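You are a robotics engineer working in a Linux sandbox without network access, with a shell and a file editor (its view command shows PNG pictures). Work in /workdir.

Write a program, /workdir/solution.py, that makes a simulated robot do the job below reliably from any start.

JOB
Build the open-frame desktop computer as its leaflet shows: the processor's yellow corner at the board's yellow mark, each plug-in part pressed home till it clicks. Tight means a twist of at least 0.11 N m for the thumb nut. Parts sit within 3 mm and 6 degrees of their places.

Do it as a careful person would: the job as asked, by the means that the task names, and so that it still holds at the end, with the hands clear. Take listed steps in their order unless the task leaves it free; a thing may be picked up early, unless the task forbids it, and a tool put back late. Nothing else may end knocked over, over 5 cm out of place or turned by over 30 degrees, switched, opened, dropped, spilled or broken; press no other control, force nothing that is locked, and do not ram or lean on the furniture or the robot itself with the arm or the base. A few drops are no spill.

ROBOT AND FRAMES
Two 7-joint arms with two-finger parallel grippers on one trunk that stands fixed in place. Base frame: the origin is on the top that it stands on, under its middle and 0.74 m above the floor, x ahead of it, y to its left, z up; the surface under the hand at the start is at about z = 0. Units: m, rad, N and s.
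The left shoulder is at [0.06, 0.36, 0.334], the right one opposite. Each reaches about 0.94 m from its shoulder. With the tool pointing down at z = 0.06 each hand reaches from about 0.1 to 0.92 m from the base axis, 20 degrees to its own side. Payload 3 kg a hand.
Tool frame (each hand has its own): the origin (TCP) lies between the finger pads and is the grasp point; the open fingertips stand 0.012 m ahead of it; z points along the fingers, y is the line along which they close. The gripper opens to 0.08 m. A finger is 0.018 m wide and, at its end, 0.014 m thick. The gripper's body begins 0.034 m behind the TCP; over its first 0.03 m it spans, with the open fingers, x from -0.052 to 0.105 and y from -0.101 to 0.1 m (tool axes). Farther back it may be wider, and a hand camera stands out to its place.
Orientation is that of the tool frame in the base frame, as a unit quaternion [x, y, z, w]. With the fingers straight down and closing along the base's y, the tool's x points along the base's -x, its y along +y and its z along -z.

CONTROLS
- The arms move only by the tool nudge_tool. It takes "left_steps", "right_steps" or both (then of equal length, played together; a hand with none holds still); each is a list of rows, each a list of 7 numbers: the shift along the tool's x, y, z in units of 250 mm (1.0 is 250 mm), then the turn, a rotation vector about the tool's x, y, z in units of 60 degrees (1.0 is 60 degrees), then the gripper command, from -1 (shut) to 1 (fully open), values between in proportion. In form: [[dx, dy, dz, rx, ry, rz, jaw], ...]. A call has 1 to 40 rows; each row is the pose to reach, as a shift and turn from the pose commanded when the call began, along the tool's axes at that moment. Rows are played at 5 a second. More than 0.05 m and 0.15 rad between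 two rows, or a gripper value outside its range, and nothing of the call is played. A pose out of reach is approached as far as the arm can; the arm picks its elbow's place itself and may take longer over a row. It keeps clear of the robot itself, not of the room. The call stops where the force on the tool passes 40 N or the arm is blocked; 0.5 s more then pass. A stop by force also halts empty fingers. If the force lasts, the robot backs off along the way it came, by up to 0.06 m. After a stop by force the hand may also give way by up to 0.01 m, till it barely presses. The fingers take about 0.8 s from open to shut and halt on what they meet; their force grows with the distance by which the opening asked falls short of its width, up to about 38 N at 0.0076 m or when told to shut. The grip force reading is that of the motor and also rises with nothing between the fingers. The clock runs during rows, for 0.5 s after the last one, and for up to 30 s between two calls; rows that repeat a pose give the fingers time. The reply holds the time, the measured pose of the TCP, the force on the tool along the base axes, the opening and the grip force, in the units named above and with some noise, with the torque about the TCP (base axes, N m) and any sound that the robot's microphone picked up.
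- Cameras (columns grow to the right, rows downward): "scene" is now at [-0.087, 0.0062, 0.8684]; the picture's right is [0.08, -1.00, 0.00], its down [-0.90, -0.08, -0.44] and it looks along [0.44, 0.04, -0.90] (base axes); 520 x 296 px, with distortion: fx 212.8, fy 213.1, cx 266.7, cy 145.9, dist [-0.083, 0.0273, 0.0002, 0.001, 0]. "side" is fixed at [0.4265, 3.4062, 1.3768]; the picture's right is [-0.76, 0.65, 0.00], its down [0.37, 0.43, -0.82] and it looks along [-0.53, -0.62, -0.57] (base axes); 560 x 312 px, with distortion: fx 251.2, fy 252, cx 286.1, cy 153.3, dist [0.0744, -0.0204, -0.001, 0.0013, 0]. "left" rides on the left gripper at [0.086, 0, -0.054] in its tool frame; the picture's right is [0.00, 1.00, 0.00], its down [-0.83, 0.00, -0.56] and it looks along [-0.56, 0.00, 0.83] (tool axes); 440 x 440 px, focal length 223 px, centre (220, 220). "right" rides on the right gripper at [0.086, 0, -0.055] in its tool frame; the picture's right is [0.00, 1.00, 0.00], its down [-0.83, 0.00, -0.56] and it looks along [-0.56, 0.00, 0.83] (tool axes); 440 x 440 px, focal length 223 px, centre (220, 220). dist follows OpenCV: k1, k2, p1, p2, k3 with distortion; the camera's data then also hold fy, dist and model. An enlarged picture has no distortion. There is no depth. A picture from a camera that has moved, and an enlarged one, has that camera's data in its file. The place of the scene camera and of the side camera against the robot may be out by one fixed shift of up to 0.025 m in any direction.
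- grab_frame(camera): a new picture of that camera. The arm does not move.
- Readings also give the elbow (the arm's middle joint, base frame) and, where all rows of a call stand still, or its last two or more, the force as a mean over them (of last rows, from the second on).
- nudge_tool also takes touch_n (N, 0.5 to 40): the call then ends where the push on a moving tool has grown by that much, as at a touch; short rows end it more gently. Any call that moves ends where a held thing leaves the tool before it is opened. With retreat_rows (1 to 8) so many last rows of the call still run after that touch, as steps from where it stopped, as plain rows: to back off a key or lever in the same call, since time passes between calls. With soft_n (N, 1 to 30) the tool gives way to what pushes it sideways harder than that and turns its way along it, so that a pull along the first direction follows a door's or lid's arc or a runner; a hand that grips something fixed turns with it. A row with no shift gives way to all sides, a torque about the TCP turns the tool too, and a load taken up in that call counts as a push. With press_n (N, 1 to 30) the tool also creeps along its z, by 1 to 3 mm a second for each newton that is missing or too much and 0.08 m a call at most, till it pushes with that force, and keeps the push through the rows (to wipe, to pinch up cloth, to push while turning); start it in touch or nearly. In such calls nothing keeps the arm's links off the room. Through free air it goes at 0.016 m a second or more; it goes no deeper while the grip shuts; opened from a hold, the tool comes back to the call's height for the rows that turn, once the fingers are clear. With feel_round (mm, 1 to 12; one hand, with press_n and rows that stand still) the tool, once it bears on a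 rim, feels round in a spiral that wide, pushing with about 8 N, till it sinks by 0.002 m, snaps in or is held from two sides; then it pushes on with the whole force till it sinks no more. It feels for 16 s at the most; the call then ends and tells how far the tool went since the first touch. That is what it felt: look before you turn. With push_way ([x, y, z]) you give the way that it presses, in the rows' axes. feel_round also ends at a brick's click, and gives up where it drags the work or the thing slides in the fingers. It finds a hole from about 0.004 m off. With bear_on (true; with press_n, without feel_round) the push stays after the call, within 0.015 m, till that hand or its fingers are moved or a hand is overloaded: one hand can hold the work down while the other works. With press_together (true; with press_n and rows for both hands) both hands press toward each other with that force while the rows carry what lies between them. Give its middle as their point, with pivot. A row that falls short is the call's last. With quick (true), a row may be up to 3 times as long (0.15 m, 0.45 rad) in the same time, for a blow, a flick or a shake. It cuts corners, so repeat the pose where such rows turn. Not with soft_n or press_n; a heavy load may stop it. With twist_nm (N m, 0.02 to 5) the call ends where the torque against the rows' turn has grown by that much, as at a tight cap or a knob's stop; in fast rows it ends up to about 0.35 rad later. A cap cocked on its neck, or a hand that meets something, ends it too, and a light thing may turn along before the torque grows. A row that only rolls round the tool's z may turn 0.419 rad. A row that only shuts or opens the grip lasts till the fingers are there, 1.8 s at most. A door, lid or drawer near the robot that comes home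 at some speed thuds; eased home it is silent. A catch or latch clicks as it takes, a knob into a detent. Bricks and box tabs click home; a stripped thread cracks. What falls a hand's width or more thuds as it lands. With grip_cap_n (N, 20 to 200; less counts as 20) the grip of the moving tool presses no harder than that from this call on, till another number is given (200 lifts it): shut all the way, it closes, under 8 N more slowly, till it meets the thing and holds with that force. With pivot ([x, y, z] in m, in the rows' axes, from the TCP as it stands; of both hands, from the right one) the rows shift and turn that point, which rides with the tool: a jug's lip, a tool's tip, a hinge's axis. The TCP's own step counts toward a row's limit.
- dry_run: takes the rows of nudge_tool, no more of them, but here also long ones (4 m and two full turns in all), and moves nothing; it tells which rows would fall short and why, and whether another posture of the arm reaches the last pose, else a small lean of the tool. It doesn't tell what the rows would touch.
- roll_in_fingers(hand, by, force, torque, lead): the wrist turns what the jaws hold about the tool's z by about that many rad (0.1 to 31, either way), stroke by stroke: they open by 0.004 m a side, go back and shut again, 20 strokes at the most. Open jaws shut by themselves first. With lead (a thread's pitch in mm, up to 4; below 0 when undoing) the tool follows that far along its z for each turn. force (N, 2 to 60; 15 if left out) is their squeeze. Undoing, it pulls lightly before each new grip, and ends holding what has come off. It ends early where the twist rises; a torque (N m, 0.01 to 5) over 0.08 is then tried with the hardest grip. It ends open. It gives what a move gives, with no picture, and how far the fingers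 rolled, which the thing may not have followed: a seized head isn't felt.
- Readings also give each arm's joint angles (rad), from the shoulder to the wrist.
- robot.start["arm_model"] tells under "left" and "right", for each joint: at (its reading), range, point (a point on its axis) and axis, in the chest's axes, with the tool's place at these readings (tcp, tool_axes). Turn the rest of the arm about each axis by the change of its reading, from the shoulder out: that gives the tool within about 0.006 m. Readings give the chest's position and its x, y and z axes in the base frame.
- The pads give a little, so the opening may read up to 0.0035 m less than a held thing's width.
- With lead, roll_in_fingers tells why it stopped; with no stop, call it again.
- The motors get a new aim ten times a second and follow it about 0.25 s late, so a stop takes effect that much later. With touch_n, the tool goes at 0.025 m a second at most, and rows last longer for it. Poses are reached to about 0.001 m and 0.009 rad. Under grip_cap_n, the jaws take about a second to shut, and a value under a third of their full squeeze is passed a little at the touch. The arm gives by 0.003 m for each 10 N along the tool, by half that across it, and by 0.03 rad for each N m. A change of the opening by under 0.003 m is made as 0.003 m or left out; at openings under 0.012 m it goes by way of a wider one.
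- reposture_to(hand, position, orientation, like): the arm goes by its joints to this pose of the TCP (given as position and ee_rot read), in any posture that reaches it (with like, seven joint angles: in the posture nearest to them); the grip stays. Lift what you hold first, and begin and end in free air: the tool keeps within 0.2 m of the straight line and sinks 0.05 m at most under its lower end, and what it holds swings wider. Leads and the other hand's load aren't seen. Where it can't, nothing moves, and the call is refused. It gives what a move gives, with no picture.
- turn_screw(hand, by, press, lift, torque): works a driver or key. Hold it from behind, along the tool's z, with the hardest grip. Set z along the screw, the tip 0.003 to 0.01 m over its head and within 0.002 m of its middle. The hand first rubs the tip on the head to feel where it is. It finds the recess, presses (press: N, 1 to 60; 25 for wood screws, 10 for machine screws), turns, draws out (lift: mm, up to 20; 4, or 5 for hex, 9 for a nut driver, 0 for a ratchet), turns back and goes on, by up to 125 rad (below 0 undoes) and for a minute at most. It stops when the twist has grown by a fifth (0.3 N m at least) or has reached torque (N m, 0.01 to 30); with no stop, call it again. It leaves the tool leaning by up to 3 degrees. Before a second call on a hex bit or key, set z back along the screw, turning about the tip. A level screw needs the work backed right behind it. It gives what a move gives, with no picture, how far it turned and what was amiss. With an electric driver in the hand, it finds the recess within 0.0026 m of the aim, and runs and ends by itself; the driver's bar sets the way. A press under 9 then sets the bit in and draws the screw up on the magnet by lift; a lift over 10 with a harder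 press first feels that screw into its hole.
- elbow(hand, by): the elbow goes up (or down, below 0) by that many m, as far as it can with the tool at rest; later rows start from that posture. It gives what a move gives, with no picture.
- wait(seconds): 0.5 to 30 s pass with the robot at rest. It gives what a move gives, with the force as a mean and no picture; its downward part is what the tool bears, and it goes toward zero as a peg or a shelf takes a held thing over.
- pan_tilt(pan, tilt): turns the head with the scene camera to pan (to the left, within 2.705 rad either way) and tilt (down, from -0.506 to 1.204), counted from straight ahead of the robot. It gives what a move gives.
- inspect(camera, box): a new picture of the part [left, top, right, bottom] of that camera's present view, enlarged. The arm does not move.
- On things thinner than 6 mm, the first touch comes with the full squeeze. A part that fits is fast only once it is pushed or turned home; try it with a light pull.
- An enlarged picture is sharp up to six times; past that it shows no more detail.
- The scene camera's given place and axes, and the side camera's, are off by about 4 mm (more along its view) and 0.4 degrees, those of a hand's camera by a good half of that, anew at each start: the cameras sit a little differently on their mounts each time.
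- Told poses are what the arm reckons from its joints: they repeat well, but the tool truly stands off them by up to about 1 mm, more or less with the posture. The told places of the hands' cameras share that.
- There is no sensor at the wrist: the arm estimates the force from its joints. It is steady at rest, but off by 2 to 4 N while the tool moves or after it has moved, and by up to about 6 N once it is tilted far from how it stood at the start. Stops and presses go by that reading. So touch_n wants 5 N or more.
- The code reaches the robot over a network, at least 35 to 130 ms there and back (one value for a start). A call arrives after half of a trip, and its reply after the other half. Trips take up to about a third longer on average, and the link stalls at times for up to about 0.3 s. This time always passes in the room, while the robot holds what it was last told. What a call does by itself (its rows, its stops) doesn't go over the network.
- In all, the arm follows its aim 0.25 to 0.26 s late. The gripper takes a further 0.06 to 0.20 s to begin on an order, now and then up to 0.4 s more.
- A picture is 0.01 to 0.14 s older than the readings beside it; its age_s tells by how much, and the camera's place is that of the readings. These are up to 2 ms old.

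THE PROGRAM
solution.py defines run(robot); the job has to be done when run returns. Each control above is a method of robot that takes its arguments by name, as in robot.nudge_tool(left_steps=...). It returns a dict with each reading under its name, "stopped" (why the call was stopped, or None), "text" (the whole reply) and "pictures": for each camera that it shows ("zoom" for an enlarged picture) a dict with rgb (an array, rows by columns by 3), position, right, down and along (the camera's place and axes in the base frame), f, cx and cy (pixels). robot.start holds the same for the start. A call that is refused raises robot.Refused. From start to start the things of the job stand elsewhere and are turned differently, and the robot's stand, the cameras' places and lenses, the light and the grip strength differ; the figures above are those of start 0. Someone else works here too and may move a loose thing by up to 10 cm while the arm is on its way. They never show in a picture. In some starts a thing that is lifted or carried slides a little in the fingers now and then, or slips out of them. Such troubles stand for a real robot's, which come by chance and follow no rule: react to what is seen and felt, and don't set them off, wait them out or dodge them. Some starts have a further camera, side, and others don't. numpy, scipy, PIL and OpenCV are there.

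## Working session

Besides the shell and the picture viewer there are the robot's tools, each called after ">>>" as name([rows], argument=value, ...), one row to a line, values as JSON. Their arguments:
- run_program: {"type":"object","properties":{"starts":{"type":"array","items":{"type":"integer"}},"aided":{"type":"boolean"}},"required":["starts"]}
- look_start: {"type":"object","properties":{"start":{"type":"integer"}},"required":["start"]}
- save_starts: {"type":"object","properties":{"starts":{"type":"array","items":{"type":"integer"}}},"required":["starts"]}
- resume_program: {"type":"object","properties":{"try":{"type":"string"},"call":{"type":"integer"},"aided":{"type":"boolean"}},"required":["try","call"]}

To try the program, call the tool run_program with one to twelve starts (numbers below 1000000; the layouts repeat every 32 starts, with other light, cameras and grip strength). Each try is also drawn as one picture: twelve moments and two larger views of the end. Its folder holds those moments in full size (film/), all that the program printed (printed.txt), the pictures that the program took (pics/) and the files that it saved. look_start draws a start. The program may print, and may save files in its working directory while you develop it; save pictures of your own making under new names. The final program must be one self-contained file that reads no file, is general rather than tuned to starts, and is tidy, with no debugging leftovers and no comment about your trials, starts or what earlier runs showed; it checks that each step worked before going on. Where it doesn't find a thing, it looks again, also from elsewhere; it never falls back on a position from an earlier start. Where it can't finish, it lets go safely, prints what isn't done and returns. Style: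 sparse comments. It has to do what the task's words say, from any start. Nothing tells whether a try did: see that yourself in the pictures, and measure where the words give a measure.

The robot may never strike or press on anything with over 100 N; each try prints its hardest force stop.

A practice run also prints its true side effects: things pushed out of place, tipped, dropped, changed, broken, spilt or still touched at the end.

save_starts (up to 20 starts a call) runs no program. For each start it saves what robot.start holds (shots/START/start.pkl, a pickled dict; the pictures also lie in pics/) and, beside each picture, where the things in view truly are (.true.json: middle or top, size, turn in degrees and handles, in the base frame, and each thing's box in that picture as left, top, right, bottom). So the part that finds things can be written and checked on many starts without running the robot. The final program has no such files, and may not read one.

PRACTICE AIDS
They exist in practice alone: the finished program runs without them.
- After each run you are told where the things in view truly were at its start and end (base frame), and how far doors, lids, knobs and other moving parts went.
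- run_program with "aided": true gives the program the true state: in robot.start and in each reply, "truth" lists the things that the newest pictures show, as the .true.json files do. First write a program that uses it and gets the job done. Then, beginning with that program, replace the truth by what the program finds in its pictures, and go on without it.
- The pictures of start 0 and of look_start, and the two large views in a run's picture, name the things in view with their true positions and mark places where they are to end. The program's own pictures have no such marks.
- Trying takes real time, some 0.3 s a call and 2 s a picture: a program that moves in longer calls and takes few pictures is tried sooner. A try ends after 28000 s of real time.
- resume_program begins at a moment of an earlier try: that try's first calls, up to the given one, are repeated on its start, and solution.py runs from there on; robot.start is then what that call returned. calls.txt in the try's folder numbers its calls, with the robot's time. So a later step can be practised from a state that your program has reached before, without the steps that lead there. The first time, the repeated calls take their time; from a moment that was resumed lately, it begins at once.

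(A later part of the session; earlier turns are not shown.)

```bash
cd /workdir && cat dev/p2_find.py dev/p2_parts.py dev/p2_stray.py
```

```text
# ---------------------------------------------------------------- finding parts in a picture

def paint_distance(tones, paint):
    """Squared distance from a paint, which may look paler or stronger, and darker or brighter, than it is."""
    hue, grey = TONES[paint, 1:] - TONES[TABLE, 1:], tones[..., 1:3] - TONES[TABLE, 1:]
    strong = norm(hue)
    share = np.clip(grey @ hue / (strong ** 2 + 1e-6), 0.5, 1.3)
    off = norm(grey - share[..., None] * hue, axis=-1) / (0.1 + 0.12 * strong)
    glare = (tones[..., 0] > 5.25) & (paint == GOLD)
    return np.minimum(np.where(glare, 1.0, 9.0),
                      off ** 2 + ((tones[..., 0] - TONES[paint, 0]) / (0.3 + 0.45 * min(strong, 1.0))) ** 2)


def likeness(tones, paint, under):
    """From -1 to 1: is this tone rather the paint, or what would be seen there without it?"""
    if paint == FINS:
        return np.clip(np.minimum(2 * np.log(tones[..., 3] / 1.7), 3 - 0.5 * paint_distance(tones, paint)), -1, 1)
    other = np.zeros(tones.shape[:-1])
    for p in np.unique(under):
        other = np.where(under == p, paint_distance(tones, p), other)
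    return np.clip((np.minimum(other, 6.0) - paint_distance(tones, paint)) / 4, -1, 1)


class Sight:
    """A view with the light taken out, judged by the things known to be in it."""

    def __init__(self, view):
        self.view = view
        u, v = np.meshgrid(*(np.arange(2, n, 5.0) for n in view.size))
        uv = np.stack([u, v], -1)
        far, paint, _, which = view.cast(uv.reshape(-1, 2), view.others)
        self.far, self.under = far.reshape(u.shape), np.where(which < 0, TABLE, paint).reshape(u.shape)
        light = view.sample(uv, 1.5) - TONES[self.under]
        self.light = np.stack([median_filter(light[..., k], 27, mode='mirror') for k in range(3)], -1)
        cast = np.median(light[..., 1:], (0, 1))
        self.light[..., 1:] = self.light[..., 1:].clip(cast - 0.15, cast + 0.15)
        rough = cv2.GaussianBlur(np.abs(view.tones(0.6)[..., 0] - view.tones(2.0)[..., 0]), (0, 0), 2.0)[2::5, 2::5]
        self.rough = (rough + 1e-3) / (percentile_filter(rough, 20, 27, mode='mirror') + 2e-3)

    def cell(self, uv):
        j, i = np.moveaxis(np.clip(np.round((uv - 2) / 5).astype(int), 0, np.array(self.under.shape[::-1]) - 1), -1, 0)
        return i, j

    def at(self, uv):
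        i, j = self.cell(uv)
        return np.concatenate([self.view.sample(uv) - self.light[i, j], self.rough[i, j, None]], -1), self.under[i, j]

    def painted(self, shape, T):
        """How well the faces of the shape at pose T show their paints, and what share of it is in sight."""
        corners = self.view.project(apply(T, shape.points))
        uv = np.random.default_rng(0).uniform(corners.min(0), corners.max(0), (900, 2))
        whole = (self.view.cast(uv, [(shape, T)])[3] == 0).sum()
        uv = uv[self.view.inside(uv)]
        _, paint, normal, which = self.view.cast(uv, [(shape, T)] + self.view.others)
        tones, under = self.at(uv)
        weight = (which == 0) * (0.3 + np.maximum(normal[:, 2], 0))
        total, count = 0.0, 1e-6
        for p in np.unique(paint[(which == 0) & TELLING[paint]]):
            w = weight * (paint == p)
            total += w @ likeness(tones, p, under) / np.sqrt(w.sum())
            count += np.sqrt(w.sum())
        return total / count, (which == 0).sum() / (whole + 1)


class TopView:
    """A picture redrawn as a map of the bench, on which outlines are looked for."""
    LEVEL = 10.0

    def __init__(self, sight, grain, bounds):
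        self.sight, self.grain, view = sight, grain, sight.view
        corners = view.on_level(np.array([(0, 0), (0, 1), (1, 0), (1, 1)]) * view.size, self.LEVEL)[:, :2]
        self.origin = np.maximum(corners.min(0), bounds[0])
        counts = np.maximum((np.minimum(corners.max(0), bounds[1]) - self.origin) // grain, 4).astype(int)
        x, y = np.meshgrid(*(np.arange(2 * n) * grain / 2 for n in counts), indexing='ij')
        uv = view.project(np.stack([x + self.origin[0], y + self.origin[1], 0 * x + self.LEVEL], -1))
        self.seen = view.inside(uv)[::2, ::2]
        self.tones, self.under = sight.at(uv[::2, ::2])
        dx, dy = np.gradient(cv2.GaussianBlur(view.sample(uv), (0, 0), 0.7), axis=(0, 1))
        steps = [soft(2 * norm(dx * np.cos(a) + dy * np.sin(a), axis=-1)) for a in np.arange(8, dtype=np.float32) * np.pi / 8]
        self.layers = {k: self.seen * cv2.dilate(steps[k] - 0.6 * steps[k - 4], np.ones((3, 3)))[::2, ::2] for k in range(8)}

    def layer(self, key):
        if key not in self.layers:
            self.layers[key] = (self.seen * likeness(self.tones, PAINTS.index(key), self.under)).astype(np.float32)
        return self.layers[key]

    def matches(self, part, rest, most):
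        """The best few poses of the part as it lies that way up, each with a score."""
        T, points, angles, paints, weights = stencil(part, rest)
        eye = self.sight.view.T[:3, 3]
        flat = points[:, :2] * ((eye[2] - self.LEVEL) / (eye[2] - points[:, 2:])) / self.grain
        pad = int(norm(flat, axis=1).max()) + 2
        layers = {key: np.pad(self.layer(key), pad) for key in [*range(8), *set(paints)]}
        span = 360 / max(1, part.turns) if abs(rest[2, 2]) > 0.9 else 360
        count = 1 if part.turns == 0 and abs(rest[2, 2]) > 0.9 else int(np.clip(pad * 2.6, 24, 90) * span / 360)
        (n, m), scores = self.seen.shape, []
        for yaw in np.arange(count) * span / count:
            keys = np.round((angles + yaw) / 22.5).astype(int) % 8
            total = np.zeros((n, m), np.float32)
            for (i, j), key, w in zip(np.round(flat @ pose(rz=yaw)[:2, :2].T).astype(int) + pad, [*keys, *paints], weights):
                total += w * layers[key][i:i + n, j:j + m]
            scores.append(total)
        best, turn = np.max(scores, 0), np.argmax(scores, 0)
        tops = np.argwhere((best >= cv2.dilate(best, np.ones((7, 7)))) & self.seen)
        found = []
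        for i, j in sorted(tops, key=lambda ij: -best[ij[0], ij[1]])[:most]:
            spot = np.r_[self.origin + self.grain * np.array([i, j]), self.LEVEL]
            spot = eye + (spot - eye) * (eye[2] - np.median(points[:, 2])) / (eye[2] - self.LEVEL)
            found.append((best[i, j], pose(spot[0], spot[1], rz=turn[i, j] * span / count) @ T))
        return found


def level_under(point, things):
    down = np.array([[0.0, 0.0, -1.0]])
    drops = [shape.cast(apply(inv(T), (point[0], point[1], 900)), down @ T[:3, :3])[0][0] for shape, T in things]
    return 900 - min(drops + [900])


def spot(top, part, rests):
    """Places where the part seems to lie in one of these ways, as (score, pose)."""
    sight, view, found = top.sight, top.sight.view, []
    for rest in rests:
        for match, T in top.matches(part, rest, 4 if part.turns else 8):
            middle, eye = apply(T, part.shape.middle), view.T[:3, 3]
            level = level_under(middle, view.others)
            if match < 0.42 or level > 16:
                continue
            T = shifted(T, *((eye - middle) * level / (eye[2] - middle[2])))
            spin = 5 if part.turns or abs(rest[2, 2]) < 0.9 else 0
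            fit = refine(part.shape, T, [view], (3, 3, 2, 1, 1, spin), 'table', pose(*apply(T, part.shape.middle)),
                         top.grain * np.array([1.5, 1.0, 0.7, 0.6]))
            paints, share = sight.painted(part.shape, fit.T)
            if share > 0.45:
                middle, height = apply(fit.T, part.shape.middle), apply(T, part.shape.middle)[2]
                middle = eye + (middle - eye) * (eye[2] - height) / (eye[2] - middle[2])
                T = pose(*middle, rz=yaw_of(fit.T @ inv(T))) @ pose(*-apply(T, part.shape.middle)) @ T
                found.append((0.5 * match + (0.4 * fit.score + 0.15 * paints) * share, T))
    return sorted(found, key=lambda pair: -pair[0])


def laid(part, rest):
    points = apply(rest, part.shape.points)
    low, high = points.min(0), points.max(0)
    return shifted(rest, -(low[0] + high[0]) / 2, -(low[1] + high[1]) / 2, -low[2])


def stencil(part, rest):
    """Edge points with their directions and face points with their paints, as seen from straight above."""
    T, rng = laid(part, rest), np.random.default_rng(1)
    f = 200 * 2000 / part.radius
    view = View(dict(rgb=np.zeros((440, 440, 3)), f=f, cx=220, cy=220), pose(0.1, 0.1, 2000, rx=180))
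    outline = Outline(part.shape, T, view, 'table', 3000)
    edges = np.searchsorted(np.cumsum(outline.weight), (np.arange(56) + 0.5) / 56 * outline.weight.sum())
    uv = rng.uniform(20, 420, (3000, 2))
    far, paint, _, which = view.cast(uv, [(part.shape, T)])
    faces, shares = [], []
    for p in np.unique(paint[(which == 0) & TELLING[paint]]):
        ids = np.flatnonzero((paint == p) & (which == 0))
        faces += list(ids[:round(0.4 * np.sqrt(len(ids)))])
    points = np.vstack([apply(T, outline.points[edges]), view.T[:3, 3] + view.rays(uv[faces]) * far[faces, None]])
    angles = np.degrees(np.arctan2(-outline.across[edges, 1], outline.across[edges, 0]))
    weights = np.r_[np.full(56, 1 / 56), np.full(len(faces), 0.5 / max(1, len(faces)))].astype(np.float32)
    return T, points, angles, [PAINTS[p] for p in paint[faces]], weights


# ---------------------------------------------------------------- the parts
# Each has its origin under its middle, with x to the right, y to the rear and z up as the leaflet draws it.

SIGNS = list(itertools.product((-1, 1), (-1, 1)))
UPRIGHT, UPSIDE_DOWN = [pose()], [pose(rx=180)]
ON_X, ON_Y = [pose(ry=90), pose(ry=-90)], [pose(rx=90), pose(rx=-90)]
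ANY_WAY = UPRIGHT + UPSIDE_DOWN + ON_X + ON_Y
FLIPS, QUARTERS = [pose(rx=180), pose(ry=180), pose(rz=180)], [pose(rz=90), pose(rz=180), pose(rz=270)]
STUDS = [(76 * x, 76 * y) for x, y in SIGNS]
BOARD_ON_STAND = 23.0


class Part:
    """`body`: the box to grip; `turns`: its symmetry about z (0 if round); `rests`: how it is laid out;
    `rivals`: turns about its middle that leave it looking nearly the same."""

    def __init__(self, name, solids, body=None, turns=1, rests=UPRIGHT, rivals=(), step=1.5):
        self.name, self.shape, self.turns = name, Shape(solids, step), turns
        self.body = None if body is None else np.reshape(body, (3, 2)).astype(float)
        self.rests = list(rests)
        self.rivals = [pose(*self.shape.middle) @ turn @ pose(*-self.shape.middle) for turn in rivals]
        self.radius = self.shape.radius

    def balls(self, T):
        """Balls that cover the part at pose T."""
        counts = np.ceil(self.shape.half / 14).astype(int)
        cell = self.shape.half / counts
        middles = list(itertools.product(*((2 * np.arange(n) + 1 - n) * c for n, c in zip(counts, cell))))
        return np.c_[apply(T, self.shape.middle + middles), np.full(len(middles), norm(cell))]


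def overturned(part):
    return pose(*part.shape.middle, rx=180) @ pose(*-part.shape.middle)


def block(x, y, a, b, z0, z1, paint, **more):
    return box(x - a, x + a, y - b, y + b, z0, z1, paint, **more)


def socket(x, y, a, b, top, wall, paint, foot=0.0):
    return [block(x, y, a, b, foot, top, paint), block(x, y, a - wall, b - wall, top, top + 0.02, 'mouth')]


def ring(r, height, paint):
    return [lathe(0, 0, [(r - 0.5, 0), (r, 0.5), (r, height - 0.5), (r - 0.5, height)], paint, 32, crease=50),
            disc(0, 0, 2.8, height + 0.03, 'mouth', 20, weight=0.4), disc(0, 0, 2.8, -0.01, 'mouth', 20, weight=0.4)]


def corner_mark(x, y, z):
    return prism([(x, y), (x + 12, y), (x, y + 12)], z, z + 0.05, 'yellow')


def board_solids():
    solids = [block(0, 0, 85, 85, -3, 0, 'pcb'), box(-85, -60.3, -51.2, 56, -0.5, 30, 'steel', bevel=0.6),
              block(-14, -47, 43, 10.7, 0, 3, 'black'), block(-10, 12, 23.75, 23.75, 0, 3, 'black'),
              block(-10, 12, 17.1, 17.1, 0, 3.05, 'gold'), corner_mark(-41.35, -19.33, 0)]
    solids += [disc(x, y, 5.5, 0.03, 'gold') for x, y in STUDS]
    for row in [(-36, 73, 13.4, 3.7, 7, 1.6, 'black'), (4, 73, 9.15, 5.4, 12, 1.8, 'steel'),
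                (35, 4, 3.5, 66, 7.4, 1.55, 'black'), (56, 4, 3.5, 66, 7.4, 1.55, 'black'),
                (77, 4, 6.5, 27, 12, 1.85, 'cream'), (76, -46, 5.35, 7.9, 9, 1.6, 'black'),
                (-11, -71, 45, 3.9, 11.5, 2.1, 'cream')]:
        solids += socket(*row)
    for a, b in SIGNS:
        solids += [block(-10 + 22.85 * a, 12 + 18.05 * b, 1.45, 6.25, 3, 5.9, 'steel'),
                   block(-10 + 18.05 * a, 12 + 22.85 * b, 6.25, 1.45, 3, 5.9, 'steel'),
                   block(-14 + 38.2 * a, -47 + 12.15 * b, 6.1, 0.85, 0, 7.3, 'black')]
    for a in (-1, 1):
        solids += [block(-14 + 43.05 * a, -47, 1.25, 13, 0, 7.3, 'black'),
                   lathe(-10, 12 + 36.5 * a, [(1.8, 0), (1.8, 17), (0.8, 19)], 'gold', 12)]
    for y in range(-12, 44, 11):
        solids += [block(-52.4, y, 3.25, 3.25, 0, 6, 'frame'), lathe(-45, y, [(2.5, 0), (2.5, 5.7)], 'steel', 12)]
    return solids


def holder_solids():
    solids = [prism(rounded(-115, 115, -117.5, 117.5, 6), 0, 8, 'rack')]
    for x, y, a, b, top in [(-88, 35, 6.5, 68.5, 15), (-50, 35, 6.5, 68.5, 15), (-5, 60, 8.8, 29.3, 18),
                            (85, 73, 15.4, 6, 14), (85, 25, 11.4, 7.5, 18), (0, -97.3, 59.5, 3.4, 19.5)]:
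        solids.append(block(x, y, a, b, 8, top, 'rack'))
    return solids + socket(35, -12, 8, 10.4, 15.5, 5.2, 'rack', 8) + socket(-20, -85, 47.5, 6.7, 17, 5.4, 'rack', 8)


LEAFLET = Part('leaflet', [block(0, 148.5, 210, 148.5, -2, 0, 'white').moved(pose(rx=63))], step=6)
MAT = Part('mat', [box(-620, 630, -900, 0, -2, 0, 'table')], step=6)
FOOTING = Part('robot', [lathe(0, 0, [(54, 0), (54, 20), (44, 70)], 'frame'), box(-80, 68, -30, 30, 60, 135, 'black')] + [
    solid.moved(pose(60, y)) for y in (-360, 360) for solid in (
        prism([(14, -96), (14, 96), (-140, -74), (-140, 74)], 0, 16, 'white'),
        Solid([(*p, z) for x, r, z in ((0, 74, 0), (0, 74, 30), (0, 57, 140), (-90, 66, 0), (-90, 60, 95))
               for p in circle(x, 0, r)], 'white'),
        lathe(0, 0, [(58, 140), (58, 333)], 'white'))], step=5)
FRAME = Part('frame', [prism(rounded(-107.1, 107.1, -107.1, 107.1, 11.6), 1.6, 11.9, 'frame'),
                       box(-100.4, 100.4, -105.3, -97.4, 12, 12.2, 'stripe')]
             + [lathe(x, y, [(2.1, 12), (2.1, 36.7), (1.05, 38.2)], 'white', 16) for x, y in STUDS], step=2)
STUD = Part('stud', [lathe(0, 0, [(2.1, 0), (2.1, 7.7), (1.05, 9.2)], 'white')], step=0.5)
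HOLDER = Part('card holder', holder_solids(), step=2.5)
PAD = Part('processor block', [block(0, 0, 16, 26, 0, 14, 'white', bevel=0.6)], turns=2)
REST = Part('board rest', [block(0, 0, 60, 60, 0, 20, 'white', weight=0.01)])
BOARD = Part('main board', board_solids(), (-85, -60.3, -51.2, 56, 7, 30))
SPACER = Part('spacer', ring(6, 14, 'gold'), (-6, 6, -6, 6, 0, 14), 0, step=0.7)
NUT = Part('thumb nut', ring(7.95, 10, 'red'), (-8, 8, -8, 8, 0, 10), 0, step=0.7)
DRIVE = Part('drive', [block(0, 0, 40, 9.9, 0, 2.1, 'black'), block(0, 0, 40, 9.8, 2.1, 9, 'teal')]
             + [block(0, 4.5 * k, 40, 0.78, 9, 12.8, 'teal') for k in range(-2, 3)],
             (-40, 40, -10, 10, 0, 12.8), 2)
PROCESSOR = Part('processor', [block(0, 0, 20, 20, 0, 1.4, 'pcb'), block(0, 0, 16.5, 16.5, 1.4, 4.5, 'steel', bevel=0.35),
                               corner_mark(-15, -15, 4.5)],
                 (-16.5, 16.5, -16.5, 16.5, 1.4, 4.5), rivals=QUARTERS, step=1)
STICK = Part('boot stick', [block(0, 0, 6, 2.3, 0, 10, 'steel'), block(0, 0, 9, 4, 9.5, 41.8, 'yellow', bevel=1.2)],
             (-9, 9, -4, 4, 11, 42), 2, rivals=FLIPS[:1], step=1)
WIRELESS = Part('wireless card', [block(0, 0, 10.5, 0.8, 0, 4, 'gold'), block(0, 0, 10.5, 0.8, 4, 32, 'green'),
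                                  box(-9.4, 9.4, -3.1, -0.8, 9, 28, 'steel')],
                (-10.4, 10.4, -3.2, 0.8, 8, 32), rivals=FLIPS, step=1)
SINK = Part('heat sink', [block(3.06 * k, 0, 0.55, 28, 8, 34, 'fins', weight=1.0 if abs(k) == 9 else 0.25) for k in range(-9, 10)]
            + [block(0, 0, 28, 28, 4.3, 8, 'fins'), block(0, 0, 18, 18, 0, 4.3, 'steel', weight=0),
               block(0, 0, 8, 42.5, 4.3, 7.4, 'steel')]
            + [disc(0, y, 2.75, 7.43, 'mouth', 16) for y in (-36.5, 36.5)]
            + [lathe(23.5 * a, 23.5 * b, [(1.4, 34), (1.4, 39), (1, 40)], 'steel', 12) for a, b in SIGNS],
            (-28, 28, -28, 28, 8, 34), 2)
FAN = Part('fan', [block(0, 0, 28, 28, 0, 14, 'orange'), disc(0, 0, 25.8, 14.03, 'black', 48),
                   disc(0, 0, 25.8, -0.01, 'black', 48), block(0, 0, 26, 1.5, -0.1, 0, 'orange'), block(0, 0, 1.5, 26, -0.1, 0, 'orange')]
           + [disc(23.5 * a, 23.5 * b, 2.1, z, 'mouth', 12) for a, b in SIGNS for z in (14.03, -0.01)],
           (-28, 28, -28, 28, 0, 14), 4)
MEMORY = Part('memory module', [block(0, 0, 0.7, 63, 0, 4, 'gold'), block(0, 0, 0.7, 63, 4, 7, 'pcb'),
                                block(0, 0, 3, 66.5, 6.3, 33.8, 'red'), box(-3.25, 3.25, 29.8, 62.3, 27, 34, 'white')],
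              (-3, 3, -66, 66, 7, 33.7), rivals=FLIPS)
POWER = Part('power module', [block(0, 0, 3.4, 24, 0, 11, 'black'), block(0, 0, 4.5, 25, 10.5, 40, 'purple', bevel=0.6)],
             (-4.5, 4.5, -25, 25, 11, 40), 2, rivals=FLIPS[:1])
BUTTON = Part('power button', [block(0, 0, 2.45, 5, 0, 8, 'black'), block(0, 0, 7.9, 7.9, 7.9, 24, 'white', bevel=0.8),
                               lathe(0, 0, [(5.4, 24), (5.4, 25.5)], 'green')],
              (-8, 8, -8, 8, 8, 24), 2, ON_X[:1] + ON_Y[:1], QUARTERS[:1], step=0.8)
CARD = Part('graphics card', [box(-58, 92, -0.8, 1.8, 9, 66, 'black'), block(0, 0, 42, 0.8, 4.2, 9, 'black'),
                              box(-42, -31.1, -0.8, 0.8, 0, 4.2, 'gold'), box(-28.9, 42, -0.8, 0.8, 0, 4.2, 'gold'),
                              box(-54, 90, -17, -0.8, 11, 65.5, 'blue', bevel=0.8), box(-59.3, -58, -17, 1.8, 9, 70, 'steel')],
            (-54, 90, -17, 1.8, 9, 66), 1, ON_Y[:1])

IN_HOLDER = [(MEMORY, pose(-88, 35, 9)), (MEMORY, pose(-50, 35, 9)), (POWER, pose(-5, 60, 9)),
             (STICK, pose(85, 25, 9)), (WIRELESS, pose(85, 73, 9))]
STOCKED = Part('card holder', HOLDER.shape.solids + [s.moved(T) for part, T in IN_HOLDER for s in part.shape.solids], step=2.5)


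# ---------------------------------------------------------------- finding a part that may lie any way up

class Relief:
    """The heights of the known things, on a grid over the bench."""
    GRAIN = 2.0

    def __init__(self, things, bounds):
        self.origin = bounds[0]
        x, y = np.meshgrid(*(np.arange(a, b, self.GRAIN) for a, b in bounds.T), indexing='ij')
        self.points = np.stack([x, y, 0 * x], -1)
        for shape, T in things:
            corners = apply(T, shape.points)[:, :2]
            under = ((self.points[..., :2] > corners.min(0)) & (self.points[..., :2] < corners.max(0))).all(-1)
            eye = np.r_[corners.mean(0), 1e5]
            rays = unit(self.points[under] * (1, 1, 0) - eye)
            far = shape.cast(apply(inv(T), eye), rays @ T[:3, :3])[0]
            self.points[under, 2] = np.maximum(self.points[under, 2], eye[2] + rays[:, 2] * far)
        self.heights = cv2.erode(self.points[..., 2].astype(np.float32), np.ones((3, 3)))

    def gap(self, P):
        """How far each set of points could sink."""
        i, j = np.moveaxis(np.round((P[..., :2] - self.origin) / self.GRAIN).astype(int), -1, 0)
        return (P[..., 2] - self.heights[i.clip(0, len(self.heights) - 1), j.clip(0, self.heights.shape[1] - 1)]).min(-1)


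@functools.lru_cache(None)
def skin(part):
    """Points spread over the part, from its middle, with their paints and their normals scaled by area."""
    half, rows = part.shape.half, []
    counts = np.ceil(2 * half / np.sqrt(half @ np.roll(half, 1) / 28)).astype(int).clip(2)
    for axis, side in itertools.product(range(3), (-1, 1)):
        cuts = [(2 * np.arange(n) + 1 - n) / n * h if k != axis else [0] for k, (n, h) in enumerate(zip(counts, half))]
        way, cell = side * np.eye(3)[axis], np.delete(2 * half / counts, axis).prod()
        rays = unit(np.array(list(itertools.product(*cuts))) - 1e5 * way)
        far, paint, _ = part.shape.cast(part.shape.middle + 1e5 * way, rays)
        rows += [np.r_[1e5 * way + d * ray, cell * way, p] for d, ray, p in zip(far, rays, paint) if np.isfinite(d)]
    rows = np.array(rows, np.float32)
    return rows[:, :3], rows[:, 3:6], rows[:, 6].astype(int)


class Trace:
    """Where in a view each of a part's paints shows better than the known things explain."""

    def __init__(self, view, part):
        sight, self.view = Sight(view), view
        uv = np.stack(np.meshgrid(*(np.arange(0, n, 2.0) for n in view.size)), -1)
        tones, under = sight.at(uv)
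        under = np.where(KNOWN[under], under, PAINTS.index('black'))
        other = np.min([np.where(cv2.dilate(np.uint8(under == p), np.ones((5, 5))), paint_distance(tones, p), 6)
                        for p in np.unique(under)], 0)
        self.far = sight.far[sight.cell(uv)]
        self.maps = np.zeros((len(PAINTS), *under.shape), np.float32)
        for p in np.unique(part.shape.paint[KNOWN[part.shape.paint]]):
            self.maps[p] = np.clip((other - paint_distance(tones, p)) / 4, -1, 1) * min(1.0, 0.4 + norm(TONES[p, 1:]))
        if FINS in part.shape.paint:
            self.maps[FINS] = 0.6 * cv2.morphologyEx(np.float32(likeness(tones, FINS, under)), cv2.MORPH_OPEN, np.ones((8, 8)))

    def cells(self, P):
        """The points' places in the maps, and whether they are in sight."""
        uv = self.view.project(P)
        j, i = np.moveaxis((uv / 2 + 0.5).astype(int).clip(0, np.array(self.far.shape[::-1]) - 1), -1, 0)
        return i, j, self.view.inside(uv) & (norm(P - self.view.T[:3, 3], axis=-1) < self.far[i, j] + 6)


def traces_on(relief, traces, part):
    """The places where the part's paints show most."""
    P = relief.points + (0, 0, 1.5 * part.shape.half.min())
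    total, count = np.zeros(P.shape[:2]), 0.7
    for trace in traces:
        i, j, seen = trace.cells(P)
        total, count = total + seen * trace.maps.max(0)[i, j], count + seen
    size = int(np.sort(part.shape.half)[1] / relief.GRAIN) * 2 + 1
    heat = cv2.GaussianBlur(total / count * (P[..., 2] < 110), (0, 0), size / 3)
    tops = np.argwhere(heat >= cv2.dilate(heat, np.ones((2 * size + 1, 2 * size + 1))))
    return [P[i, j] for i, j in sorted(tops, key=lambda ij: -heat[ij[0], ij[1]])[:6] if heat[i, j] > 0.25 * heat.max()]


def shown(traces, part, R, middles):
    """How well the part's paints show if it is turned by each of R about each of these middles."""
    points, normals, paints = skin(part)
    P, total = points @ R.transpose(0, 2, 1) + middles[:, None], 0.0
    for trace in traces:
        i, j, seen = trace.cells(P)
        area = np.maximum(0, (unit(trace.view.T[:3, 3] - middles)[:, None] @ R)[:, 0] @ normals.T)
        total += (seen * area * trace.maps[paints, i, j]).sum(1)
    return total / (np.abs(normals).sum() / 6 * max(1, len(traces)))


def settle(relief, traces, part, place, reach, count=1500):
    """Lets many poses round the place compete; gives the best for each way up as (score, pose)."""
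    traces = [trace for trace in traces if trace.cells(place + (0, 0, 20))[2]][:4]
    rng, lying = np.random.default_rng(0), Rotation.from_matrix([T[:3, :3] for T in ANY_WAY])

    def judged(turns, spots):
        R = turns.as_matrix().astype(np.float32)
        middles = spots - np.outer(relief.gap(skin(part)[0] @ R.transpose(0, 2, 1) + spots[:, None] * (1, 1, 0)), (0, 0, 1))
        unlikely = 0.006 * np.abs(spots[:, 2]) + 0.03 * (1 - np.abs(R[:, 2]).max(1)) ** 0.5
        return shown(traces, part, R, middles) - unlikely, middles

    turns = Rotation.from_rotvec(np.outer(rng.uniform(0, 7, 3 * count), (0, 0, 1))) * lying[rng.integers(6, size=3 * count)]
    turns = Rotation.from_rotvec(rng.normal(size=(3 * count, 3)) * rng.choice((0, 0.3), (3 * count, 1))) * turns
    spots = np.r_[place[:2], 0] + rng.normal(size=(3 * count, 3)) * (reach / 2, reach / 2, 0)
    for spread in 0.2 * 0.72 ** np.arange(8):
        scores, _ = judged(turns, spots)
        ups = (turns.as_matrix()[:, 2] @ lying.as_matrix()[:, 2].T).argmax(1)
        best = np.concatenate([ids[np.argsort(-scores[ids])[:int(100 * spread) + 2]] for ids in map(np.flatnonzero, ups == np.c_[:6])])
        heirs, noise = np.resize(best, count), rng.normal(size=(count, 6)) * spread * (np.c_[:count] >= len(best))
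        noise *= rng.random((count, 6)) < 0.6
        turns = Rotation.from_rotvec(noise[:, :3] * min(2, 35 / part.radius + 0.4)) * turns[heirs]
        spots = spots[heirs] + noise[:, 3:] * (20 + part.radius / 4)
    turns, spots = turns[:len(best)], spots[:len(best)]
    (scores, middles), found = judged(turns, spots), []
    for k in np.argsort(-scores):
        T = pose(*middles[k]) @ twist(np.r_[0, 0, 0, turns[k].as_rotvec(degrees=True)]) @ pose(*-part.shape.middle)
        if all(T[2, :3] @ other[2, :3] < 0.9 for _, other in found):
            found.append((scores[k], T))
    return found


def flattened(relief, part, T):
    """The pose next to T in which the part lies level on what is under it."""
    middle, up = apply(T, part.shape.middle), np.eye(3)[np.abs(T[2, :3]).argmax()] * np.sign(T[2, :3])
    if part.turns == 0 and abs(T[2, 2]) < 0.7:
        up = unit(T[2, :3] * (1, 1, 0))
    turn = Rotation.align_vectors([(0, 0, 1)], [T[:3, :3] @ up])[0].as_rotvec(degrees=True)
    T = pose(*middle) @ twist(np.r_[0, 0, 0, turn]) @ pose(*-middle) @ T
    return shifted(T, z=-relief.gap(apply(T, np.vstack([part.shape.points, part.shape.middle + skin(part)[0]]))))


def pin_down(relief, views, part, place, hints=()):
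    """The part's pose from close views of the place, with a score; `hints` are poses that it may well have."""
    traces, starts, options = [Trace(view, part) for view in views], [], []
    found = settle(relief, traces, part, place, 6 + part.radius / 3)
    for guess in [T for score, T in found[:4] if score > 0.5 * found[0][0]]:
        for T in [guess] + [guess @ turn for turn in part.rivals if (guess @ turn)[2, :3] @ guess[2, :3] > 0.7]:
            level = flattened(relief, part, T)
            starts.append((T, (3, 3, 0), (3, 3, 3, 6, 6, 5), 0))
            if near(level @ pose(*part.shape.middle), T @ pose(*part.shape.middle), 7, 25):
                starts.append((level, (3, 3, 0), (3, 3, 0.4, 0, 0, 5), 0.06))
    starts += [(turned(T, apply(T, part.shape.middle), rz=turn), (4.5, 4.5, 6), (3, 3, 3, 2, 2, 3), 0.04)
               for T in hints for turn in (0, -4, 4)]
    for T, spans, free, bonus in starts:
        fit = search(part.shape, [T], views, grid(spans, 1.5), free, 'table', 1.6, pose(*apply(T, part.shape.middle)))
        paints = shown(traces, part, fit.T[None, :3, :3], apply(fit.T, [part.shape.middle]))[0]
        options.append((fit.score + bonus + 0.5 * max(paints, 0.3 if part is CARD else -1) - 0.3 * off_colour(part.shape, fit.T, views), fit.T))
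        log('    option', paints, fit.score, options[-1][0], bonus, show(fit.T))  #dbg
    return max(options, key=lambda option: option[0], default=(0, None))
```

```bash
cd /workdir && cat dev/p3_arm.py dev/p4_hand.py
```

```text
# ---------------------------------------------------------------- arm postures and paths

MOUNT = pose(86.0, 0, -54.5) @ pose(ry=-34.1) @ pose(rz=90)
SHOULDERS = np.array([(60.0, 360.0), (60.0, -360.0)])
HAND_BALLS = np.array([(0, y, -68, 38) for y in (-68, -23, 23, 68)] + [(82, 0, -66, 33), (45, 0, -88, 22), (-38, 0, -63, 26)]
                      + [(0, y, -9, 21) for y in (-48, -16, 16, 48)], float)


def hand_down(x, y, z, yaw=0.0, lean=0.0):
    """Fingers down, the camera toward the robot at yaw 0; a lean of 34 has the camera look straight down."""
    return pose(x, y, z, rz=yaw) @ pose(ry=180 + lean)


def beads(a, b, radius):
    n = int(norm(np.subtract(b, a)) / radius) + 2
    return np.c_[np.linspace(a, b, n), np.full(n, radius)]


STAND = np.vstack([beads((5, 0, 120), (-160, 0, 830), 22), beads((-80, 0, 100), (42, 0, 100), 35),
                   [(0, 0, 30, 54), (-120, 0, 890, 75)]]
                  + [np.r_[beads((x, y, 110), (x, y, 260), 78), beads((x - 5, y, 35), (x - 80, y, 35), 80)]
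                     for x, y in SHOULDERS])


class Chain:
    """One arm's kinematics, with balls that cover its links."""

    def __init__(self, model, chest):
        self.at, self.limits = np.array(model['at']), np.array(model['range'])
        self.points = P = apply(chest, 1000 * np.array(model['point']))
        self.axes = A = unit(np.array(model['axis']))
        tool = pose(*(1000 * np.array(model['tcp'])))
        tool[:3, :3] = Rotation.from_matrix(np.array(model['tool_axes']).T).as_matrix()
        self.tool = chest @ tool
        self.K = np.array([np.cross(np.eye(3), a) for a in A])
        fore = A[4] * np.sign(A[4] @ (P[4] - P[3]))
        balls = [(0, P[0] + s * A[1], 62) for s in (-55, 55)]
        balls += [(2, P[0] + t * (P[2] - P[0]), 60) for t in (0.3, 0.55, 0.8)]
        balls += [(2, P[3] + s * A[3], 62) for s in (-55, 55)]
        balls += [(4, P[4] - d * fore, 60) for d in (320, 250, 190)]
        balls += [(4, P[4] - d * fore + s * A[5], r) for d, r in ((125, 42), (62, 46), (0, 52)) for s in (-55, 55)]
        balls += [(6, apply(self.tool, (0, 0, -d)), 48) for d in (250, 187, 125)]
        balls += [(6, apply(self.tool, b[:3]), b[3]) for b in HAND_BALLS]
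        self.link, self.middles, self.radii = (np.array(column) for column in zip(*balls))

    def links(self, Q):
        d = (np.atleast_2d(Q) - self.at)[..., None, None]
        L = np.tile(np.eye(4), (len(d), 7, 1, 1))
        L[..., :3, :3] += np.sin(d) * self.K + (1 - np.cos(d)) * (self.K @ self.K)
        L[..., :3, 3] = self.points - (L[..., :3, :3] @ self.points[..., None])[..., 0]
        for i in range(1, 7):
            L[:, i] = L[:, i - 1] @ L[:, i]
        return L

    def tools(self, Q):
        return self.links(Q)[:, 6] @ self.tool

    def balls(self, Q, load=()):
        load = np.reshape(load, (-1, 4))
        L = self.links(Q)[:, np.r_[self.link, np.full(len(load), 6)]]
        middles = np.vstack([self.middles, apply(self.tool, load[:, :3])])
        return (L[..., :3, :3] @ middles[..., None])[..., 0] + L[..., :3, 3], np.r_[self.radii, load[:, 3]]

    def solve(self, T, Q, swing=None, rounds=45):
        """Joint angles for T from each seed in Q; `swing` asks for the elbow that far out of the upright plane."""
        Q = np.array(Q, float)
        swing = np.full(len(Q), np.nan) if swing is None else swing
        side = unit(np.cross((0, 0, 1), T[:3, 3] - 200 * T[:3, 2] - self.points[0]))
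        for i in range(rounds + 1):
            L = self.links(Q)
            F = L[:, 6] @ self.tool
            a = (L[..., :3, :3] @ self.axes[..., None])[..., 0]
            p = (L[..., :3, :3] @ self.points[..., None])[..., 0] + L[..., :3, 3]
            error = np.c_[(T[:3, 3] - F[:, :3, 3]) / 300,
                          Rotation.from_matrix(T[:3, :3] @ F[:, :3, :3].transpose(0, 2, 1)).as_rotvec()]
            if i == rounds:
                return Q, norm(error, axis=1) < 1.5e-3
            asked = np.isfinite(swing) * (0.4 if i < rounds - 10 else 0.0)
            row = (np.cross(a, p[:, 3:4] - p) @ side) * (np.arange(7) < 3) / 300 * asked[:, None]
            J = np.concatenate([np.cross(a, F[:, None, :3, 3] - p) / 300, a, row[..., None]], 2)
            error = np.c_[error, asked * (np.nan_to_num(swing) - (p[:, 3] - self.points[0]) @ side) / 300]
            for _ in range(2):
                step = np.linalg.solve(J @ J.transpose(0, 2, 1) + 2e-4 * np.eye(7), J @ error[..., None])[..., 0]
                stuck = ((Q <= self.limits[:, 0] + 0.03) & (step < 0)) | ((Q >= self.limits[:, 1] - 0.03) & (step > 0))
                if not stuck.any():
                    break
                J = J * ~stuck[..., None]
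            step *= np.minimum(1, 0.4 / (norm(step, axis=1, keepdims=True) + 1e-9))
            Q = np.clip(Q + step, self.limits[:, 0] + 0.03, self.limits[:, 1] - 0.03)

    def postures(self, T, near, spare=0):
        way = T[:3, 3] - 200 * T[:3, 2] - self.points[0]
        heading = np.arctan2(way[1], way[0]) * self.axes[0, 2]
        seeds = [(s, heading, 0.25, 0, 2.3, 0, 0.9, roll) for s in (0, -90, 90, -190, 190) for roll in (-2.6, -0.8, 1.0)]
        loose = np.vstack([near, np.random.default_rng(spare).uniform(*self.limits.T, (spare, 7))])
        seeds = np.vstack([seeds, np.c_[np.full(len(loose), np.nan), loose]])
        Q, solved = self.solve(T, seeds[:, 1:], seeds[:, 0])
        return Q[solved]

    def strain(self, Q):
        margin = np.minimum(Q - self.limits[:, 0], self.limits[:, 1] - Q)
        wanted = np.array([0.3, 0.3, 0.3, 0.14, 0.3, 0.3, 0.3])
        elbow = self.balls(Q)[0][:, 5:7, 2].mean(1)
        return (3 * (np.maximum(0, 1 - margin / wanted) ** 2).sum(1) + 0.35 * np.abs(Q[:, [2, 4]]).sum(1)
                + np.maximum(0, 560 - elbow) / 200)


def box_distance(P, T, half):
    d = np.abs(apply(inv(T), P)) - half
    return norm(np.maximum(d, 0), axis=-1) + np.minimum(d.max(-1), 0)


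def ball_distance(P, balls):
    square = (P * P).sum(-1)[..., None] + (balls[:, :3] ** 2).sum(1) - 2 * P @ balls[:, :3].T
    return (np.sqrt(np.maximum(square, 0)) - balls[:, 3]).min(-1)


class Space:
    """What an arm has to keep off: the room's boxes, the things' boxes, the robot's stand and the other arm."""

    def __init__(self, chain, room, things, other, load=()):
        self.chain, self.room, self.things, self.load = chain, room, things, load
        self.balls = np.vstack([STAND, np.reshape(other, (-1, 4))])

    def clearance(self, Q, in_transit=True):
        B, r = self.chain.balls(Q, self.load)
        P, r = B[:, 2:], r[2:]
        hand = len(self.chain.radii) - len(HAND_BALLS) - 2
        own = ball_distance(P[:, 5:], self.balls) - r[5:] - 20 * (np.arange(5, len(r)) < hand + 7)
        far = ball_distance(P[:, :5], self.balls[np.abs(self.balls[:, 1] - self.chain.points[0, 1]) > 1]) - r[:5]
        upper = norm(P[:, hand - 3:, None] - B[:, None, :5], axis=-1).min(2) - 60 - r[hand - 3:]
        wrist = norm(P[:, 8:hand, None] - B[:, None, :3], axis=-1).min(2) - 90 - r[8:hand]
        free = np.min([box_distance(P, *b) for b in self.room], 0) - r
        low = np.min([P[..., 2]] + [box_distance(P, *b) for b in self.things], 0) - r
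        if not in_transit:
            own, free, low = own[:, :hand - 5], free[:, :hand + 7], low[:, :hand]
        return np.hstack([own, far, upper, wrist, free, low]).min(1)

    def passable(self, a, b, margin):
        return self.clearance(np.linspace(a, b, int(np.abs(b - a).max() / 0.03) + 2)).min() > margin

    def path(self, a, b, seed=0):
        margin = min(18.0, self.clearance(np.array([a, b])).min() - 2.0)
        if self.passable(a, b, margin):
            return [a, b]
        rng = np.random.default_rng(seed)
        trees = [[(a, None)], [(b, None)]]
        for k in range(900):
            middle = a + rng.uniform() * (b - a)
            aim = np.clip(middle + rng.normal(size=7) * min(1.2, 0.15 + k / 150), *(self.chain.limits.T + [[0.1], [-0.1]]))
            tips = []
            for tree in (trees if k % 2 else trees[::-1]):
                node = min(tree, key=lambda n: norm(n[0] - aim))
                line = np.linspace(node[0], aim, int(np.abs(aim - node[0]).max() / 0.03) + 2)
                blocked = np.flatnonzero(self.clearance(line) <= margin)
                if len(blocked):
                    if blocked[0] < 6:
                        break
                    aim = line[blocked[0] - 3]
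                tree.append((aim, node))
                tips.append((tree[-1], not len(blocked)))
            if len(tips) == 2 and tips[1][1]:
                halves = [[], []]
                for half, (node, _) in zip(halves, tips if k % 2 else tips[::-1]):
                    while node:
                        half.append(node[0])
                        node = node[1]
                return self.shortened(halves[0][::-1] + halves[1][1:], margin)
        return None

    def shortened(self, path, margin):
        for _ in range(2):
            points = [q for a, b in zip(path, path[1:]) for q in np.linspace(a, b, 4)[:-1]] + [path[-1]]
            path, i = [points[0]], 0
            while i < len(points) - 1:
                i = next((j for j in range(len(points) - 1, i + 1, -1) if self.passable(points[i], points[j], margin)), i + 1)
                path.append(points[i])
            path = path[::-1]
        return path


# ---------------------------------------------------------------- one arm with its hand and camera

# Stretches of a pad's outline: both ends and the way out of the pad.
PAD_EDGES = np.array([((8.8, 2.5, 9.3), (8.8, 8, 9.3), (0, 0, 1)), ((8.8, 9.5, 7.5), (8.8, 9.5, -3), (0, 1, 0)),
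                      ((-8, 2.5, -6.2), (-8, 7, -6.2), (0, 0, -1)), ((-0.6, 8.1, -6.2), (-6.6, 8.1, -6.2), (0, 1, 0))])


@functools.lru_cache(None)
def hand_shape(opening):
    camera, stalk = [(93, -49), (71, -62), (85, -85), (108, -70)], [(20, -88), (25, -102), (75, -66), (82, -80)]
    solids = [box(-21, 21, -101, 101, -125, -34, 'finger'), box(-52, -20, -17, 17, -82, -45, 'finger')]
    solids += [Solid([(x, y, z) for x, z in side for y in (-16, 16)], 'finger') for side in (camera, stalk)]
    outline = [(9, 0, 12), (9, 14, 12), (9, 0, -5), (10.5, 25, -22), (10.5, 25, -34), (10.5, 11, -34)]
    return Shape(solids + [Solid([(a * x, side * (opening / 2 + y), z) for x, y, z in outline for a in (-1, 1)], 'finger')
                           for side in (-1, 1)], step=4)


@functools.lru_cache(None)
def finger_shape(opening):
    return Shape(hand_shape(opening).solids[-2:], step=4)


def clearance(shape, T, things):
    """How far the shape at pose T keeps off these (shape, pose) pairs, counted up to 6 mm."""
    least, back = 6.0, inv(T)
    middles = apply(back, [S[:3, :3] @ other.middle + S[:3, 3] for other, S in things])
    for apart, (other, S) in zip(shape.distance(middles), things):
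        if apart < other.radius + least:
            corners = apply(inv(S) @ T, shape.points)
            low, high = corners.min(0) - least, corners.max(0) + least
            if (low < other.middle + other.half).all() and (high > other.middle - other.half).all():
                edges = other.edges[:, other.edges[2] > low[2]].T
                least = min(least, other.distance(corners).min(), shape.distance(apply(back @ S, edges)).min(initial=least))
    return least


def camera_pose(picture):
    T = pose(*(1000 * np.array(picture['position'])))
    T[:3, :3] = Rotation.from_matrix(np.c_[picture['right'], picture['down'], picture['along']]).as_matrix()
    return T


def pad_shift(view, tool, opening):
    """How far the dark finger pads seem to stand off their place, in the tool's axes, and how well they showed."""
    ends = np.array([(edge + np.outer((1, 1, 0), (0, opening / 2, 0))) * (1, side, 1) for edge in PAD_EDGES for side in (-1, 1)])
    a, b, out = (view.project(apply(tool, P)) for P in (ends[:, 0], ends[:, 1], ends[:, 0] + ends[:, 2]))
    across = unit(b - a) @ np.array([[0.0, 1.0], [-1.0, 0.0]])
    across = (across * np.sign((across * (out - a)).sum(1, keepdims=True)))[:, None]
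    points, best = np.linspace(ends[:, 0], ends[:, 1], 8), np.zeros(3)
    for span, grain, step in (10, 0.8, 3.0), (1.6, 0.2, 1.2), (0.4, 0.05, 1.0):
        shifts = best + grid((span, span, 1.4 * span), grain) @ MOUNT[:3, :3].T
        uv = view.project(apply(tool, points[:, :, None] + shifts))
        inner, outer = (view.sample(uv + k * step * across, 0.7 * step)[..., 0] for k in (-1, 1))
        rise = (np.exp(outer) - np.exp(inner)).mean(0)
        if step > 2:
            scores = (np.clip(outer - inner, -0.4, 0.6) - 0.3 * inner).mean((0, 1))
        else:
            scores = (rise / (np.abs(rise).max(1, keepdims=True) + 2)).mean(0)
        best = shifts[scores.argmax()]
    return best, scores.max()


def hand_looking(eye, target, yaw=0.0):
    along = unit(np.subtract(target, eye))
    right = unit(np.cross(pose(rz=yaw)[:3, 0], along))
    T = pose(*eye)
    T[:3, :3] = np.c_[right, np.cross(along, right), along]
    return T @ inv(MOUNT)


class Arm:
    """`T` is the tool's measured pose, `aim` its commanded one, `camera` the camera's true pose on the tool."""

    def __init__(self, robot, side, bench):
        self.robot, self.side, self.bench = robot, side, bench
        self.chain = Chain(robot.start['arm_model'][side], pose(*(1000 * np.array(robot.start['chest position']))))
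        self.home = hand_down(260, self.chain.points[0, 1], 480)
        self.jaw, self.other = 80.0, None
        self.read(robot.start)
        self.aim = self.T
        self.camera = inv(self.T) @ camera_pose(robot.start['pictures'][side])

    def read(self, reply):
        def value(name):
            return np.array(reply[f'{self.side}_{name}'], float)
        self.T = pose(*(1000 * value('position')))
        self.T[:3, :3] = Rotation.from_quat(value('ee_rot')).as_matrix()
        self.q, self.width = value('joint angles'), 1000 * float(value('grip_width'))
        self.force, self.moment, self.squeeze = value('contact_force'), value('moment'), float(value('finger_force'))
        self.stopped, self.text = reply['stopped'], reply['text']
        self.bench.clicks += any(line.startswith('heard') and 'snap' in line for line in self.text.split('\n'))

    @property
    def held(self):
        return next((thing for thing in self.bench.things if thing.on is self), None)

    def play(self, rows, **options):
        """Runs through rows of (pose, opening); tells whether it got to the end."""
        steps = [[*(untwist(inv(self.aim) @ T) / np.repeat([250, 60], 3)).tolist(), float(jaw) / 40 - 1] for T, jaw in rows]
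        self.read(self.robot.nudge_tool(**{self.side + '_steps': steps}, **options))
        poses, self.jaw = [self.aim] + [T for T, _ in rows], rows[-1][1]
        arrived = not self.stopped and 'out of reach' not in self.text
        if "row's line" in self.text:
            line = [a @ twist(k * untwist(inv(a) @ b)) for a, b in zip(poses, poses[1:]) for k in np.linspace(0, 1, 30)]
            self.aim = min(line, key=lambda T: norm((T - self.T) * (60, 60, 60, 1)))
        else:
            self.aim = poses[-1] if arrived and 'press_n' not in options else self.T
        self.check_hold()
        return arrived

    def check_hold(self):
        if self.held and self.jaw == 0 and (self.width < 0.7 or 'left the tool' in self.text):
            raise Lost

    def rows(self, a, b, step=25.0):
        d = untwist(inv(a) @ b)
        n = int(max(norm(d[:3]) / step, norm(d[3:]) / 6)) + 1
        return [(a @ twist(d * (k + 1) / n), self.jaw) for k in range(n)]

    def move(self, *goals, step=25.0, **options):
        rows = [row for a, b in zip((self.aim, *goals), goals) for row in self.rows(a, b, step)]
        return all(self.play(rows[i:i + 40], **options) for i in range(0, len(rows), 40))

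    def open_to(self, opening):
        self.play([(self.aim, min(opening, 80.0))])

    @property
    def load(self):
        return self.held.part.balls(self.held.local) if self.held else ()

    def space(self, other=None, hands=True):
        """With the other arm at the joint angles `other`; its hand counts only with `hands`."""
        P, r = self.other.chain.balls(self.other.q if other is None else other, self.other.load)
        count = None if hands else len(self.chain.radii) - len(HAND_BALLS) - 1
        return Space(self.chain, self.bench.room, self.bench.boxes(), np.c_[P[0], r][:count], self.load)

    def posture(self, T, space, in_transit=True, thorough=True):
        """The least awkward joint angles for T, with their cost."""
        best = np.inf, None
        for spare in (0, 60, 300) if thorough else (0,):
            Q = self.chain.postures(T, self.q, spare)
            if len(Q):
                free = space.clearance(Q, in_transit)
                cost = self.chain.strain(Q) + np.maximum(0, 30 - free) / 15 + 0.1 * np.abs(Q - self.q).max(1)
                cost[free < 0] = np.inf
                best = min(best, (cost.min(), Q[cost.argmin()]), key=lambda pair: pair[0])
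            if best[0] < 3:
                break
        return best

    def go(self, T, q=None):
        """A planned move through free air."""
        space = self.space()
        q = self.posture(T, space)[1] if q is None else q
        if q is None:
            return False
        for attempt in range(3):
            self.rise(40 * attempt)
            path = space.path(self.q, q, attempt)
            if path and self.follow(path, T):
                return True
        log('go failed', self.side, show(T), path is None)  #dbg
        return False

    def follow(self, path, T):
        stops = [q for a, b in zip(path, path[1:]) for q in np.linspace(a, b, int(np.abs(b - a)[:6].max() / 1.2) + 2)[1:]]
        for q, goal in zip(stops, [*self.chain.tools(stops)[:-1], T]):
            try:
                self.read(self.robot.reposture_to(hand=self.side, position=(goal[:3, 3] / 1000).tolist(), like=q.tolist(),
                                                  orientation=Rotation.from_matrix(goal[:3, :3]).as_quat().tolist()))
            except self.robot.Refused:
                return False
            self.aim = self.T if self.stopped else goal
            self.check_hold()
            if self.stopped:
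                return False
        return True

    def lifted(self, T, q, space, least=0.0, way=(0, 0, 1)):
        """The first pose on the way up from T that is clear of all things, with its joint angles."""
        best = -np.inf, T, q
        for height in np.arange(least, least + 141, 10):
            above = shifted(T, *(height * np.array(way)))
            (q,), (solved,) = self.chain.solve(above, [q], rounds=12)
            free = space.clearance(q)[0] - height / 40
            if solved and free > best[0]:
                best = free, above, q
            if not solved or free + height / 40 > 20:
                break
        return best

    def glide(self, *goals):
        """Short moves through free air that keep the arm's posture."""
        for T in goals:
            (q,), (solved,) = self.chain.solve(T, [self.q], rounds=20)
            if not (solved and self.follow([self.q, q], T) or self.move(T)):
                return False
        return True

    def rise(self, least=0.0):
        outward = unit(min(self.aim[:2, 3] - SHOULDERS, key=norm))
        for way in (0, 0, 1), (*(0.7 * outward), 0.7):
            free, above, _ = self.lifted(self.aim, self.q, self.space(), least, way)
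            if gap(above, self.aim)[0] > 1:
                self.glide(above)
            if free > 0:
                break

    def park(self):
        if gap(self.T, self.home)[0] > 20 and not self.go(self.home):
            raise Trouble(f'the {self.side} arm found no way back')

    def look(self, zoom=1.0, at=None):
        middle = np.array([220.0, 220.0])
        if at is not None:
            P = apply(inv(self.T @ MOUNT), at)
            middle = np.clip(middle + 223 * P[:2] / max(P[2], 1), 220 / zoom, 440 - 220 / zoom)
        frame = np.clip(np.r_[middle - 220 / zoom, middle + 220 / zoom], 0, 440)
        self.read(self.robot.wait(seconds=0.5))
        self.check_hold()
        picture = self.robot.inspect(camera=self.side, box=frame.tolist())['pictures']['zoom']
        view = View(picture, self.T @ self.camera)
        for arm in self, self.other:
            view.moving[arm] = (finger_shape if arm is self else hand_shape)(round(arm.width)), arm.T
            if arm.held:
                view.moving[arm.held] = arm.held.part.shape, arm.held.T
        return view

    def calibrate(self):
        """Finds where the camera truly sits from a picture of the fingers."""
        self.open_to(50)
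        found = []
        for lean in 0, -12, 10, -25:
            if self.go(self.home @ pose(ry=lean)):
                shift, score = pad_shift(self.look(2.1, apply(self.T, (4, 0, 2))), self.T, self.width)
                log('calibration', self.side, shift, score)  #dbg
                found += [shift] * int(score > 0.6)
                agreed = [other for other in found if norm(other - shift) < 0.6]
                if len(agreed) > 1:
                    self.camera = shifted(self.camera, *-np.mean(agreed, 0))
                    return
        raise Trouble(f'the {self.side} camera does not show the fingers well enough')

    def frame_on(self, points, margin):
        """A picture that just takes in these points."""
        P = apply(inv(self.T @ MOUNT), points)
        uv = P[:, :2] / np.maximum(P[:, 2:], 20)
        low, high = np.maximum(uv.min(0), -0.98), np.minimum(uv.max(0), 0.98)
        half = (high - low).max() / 2 + margin / np.median(P[:, 2])
        view = self.look(np.clip(0.98 / half, 1, 6), apply(self.T @ MOUNT, 100 * np.r_[(low + high) / 2, 1]))
        view.close = True
        return view
```

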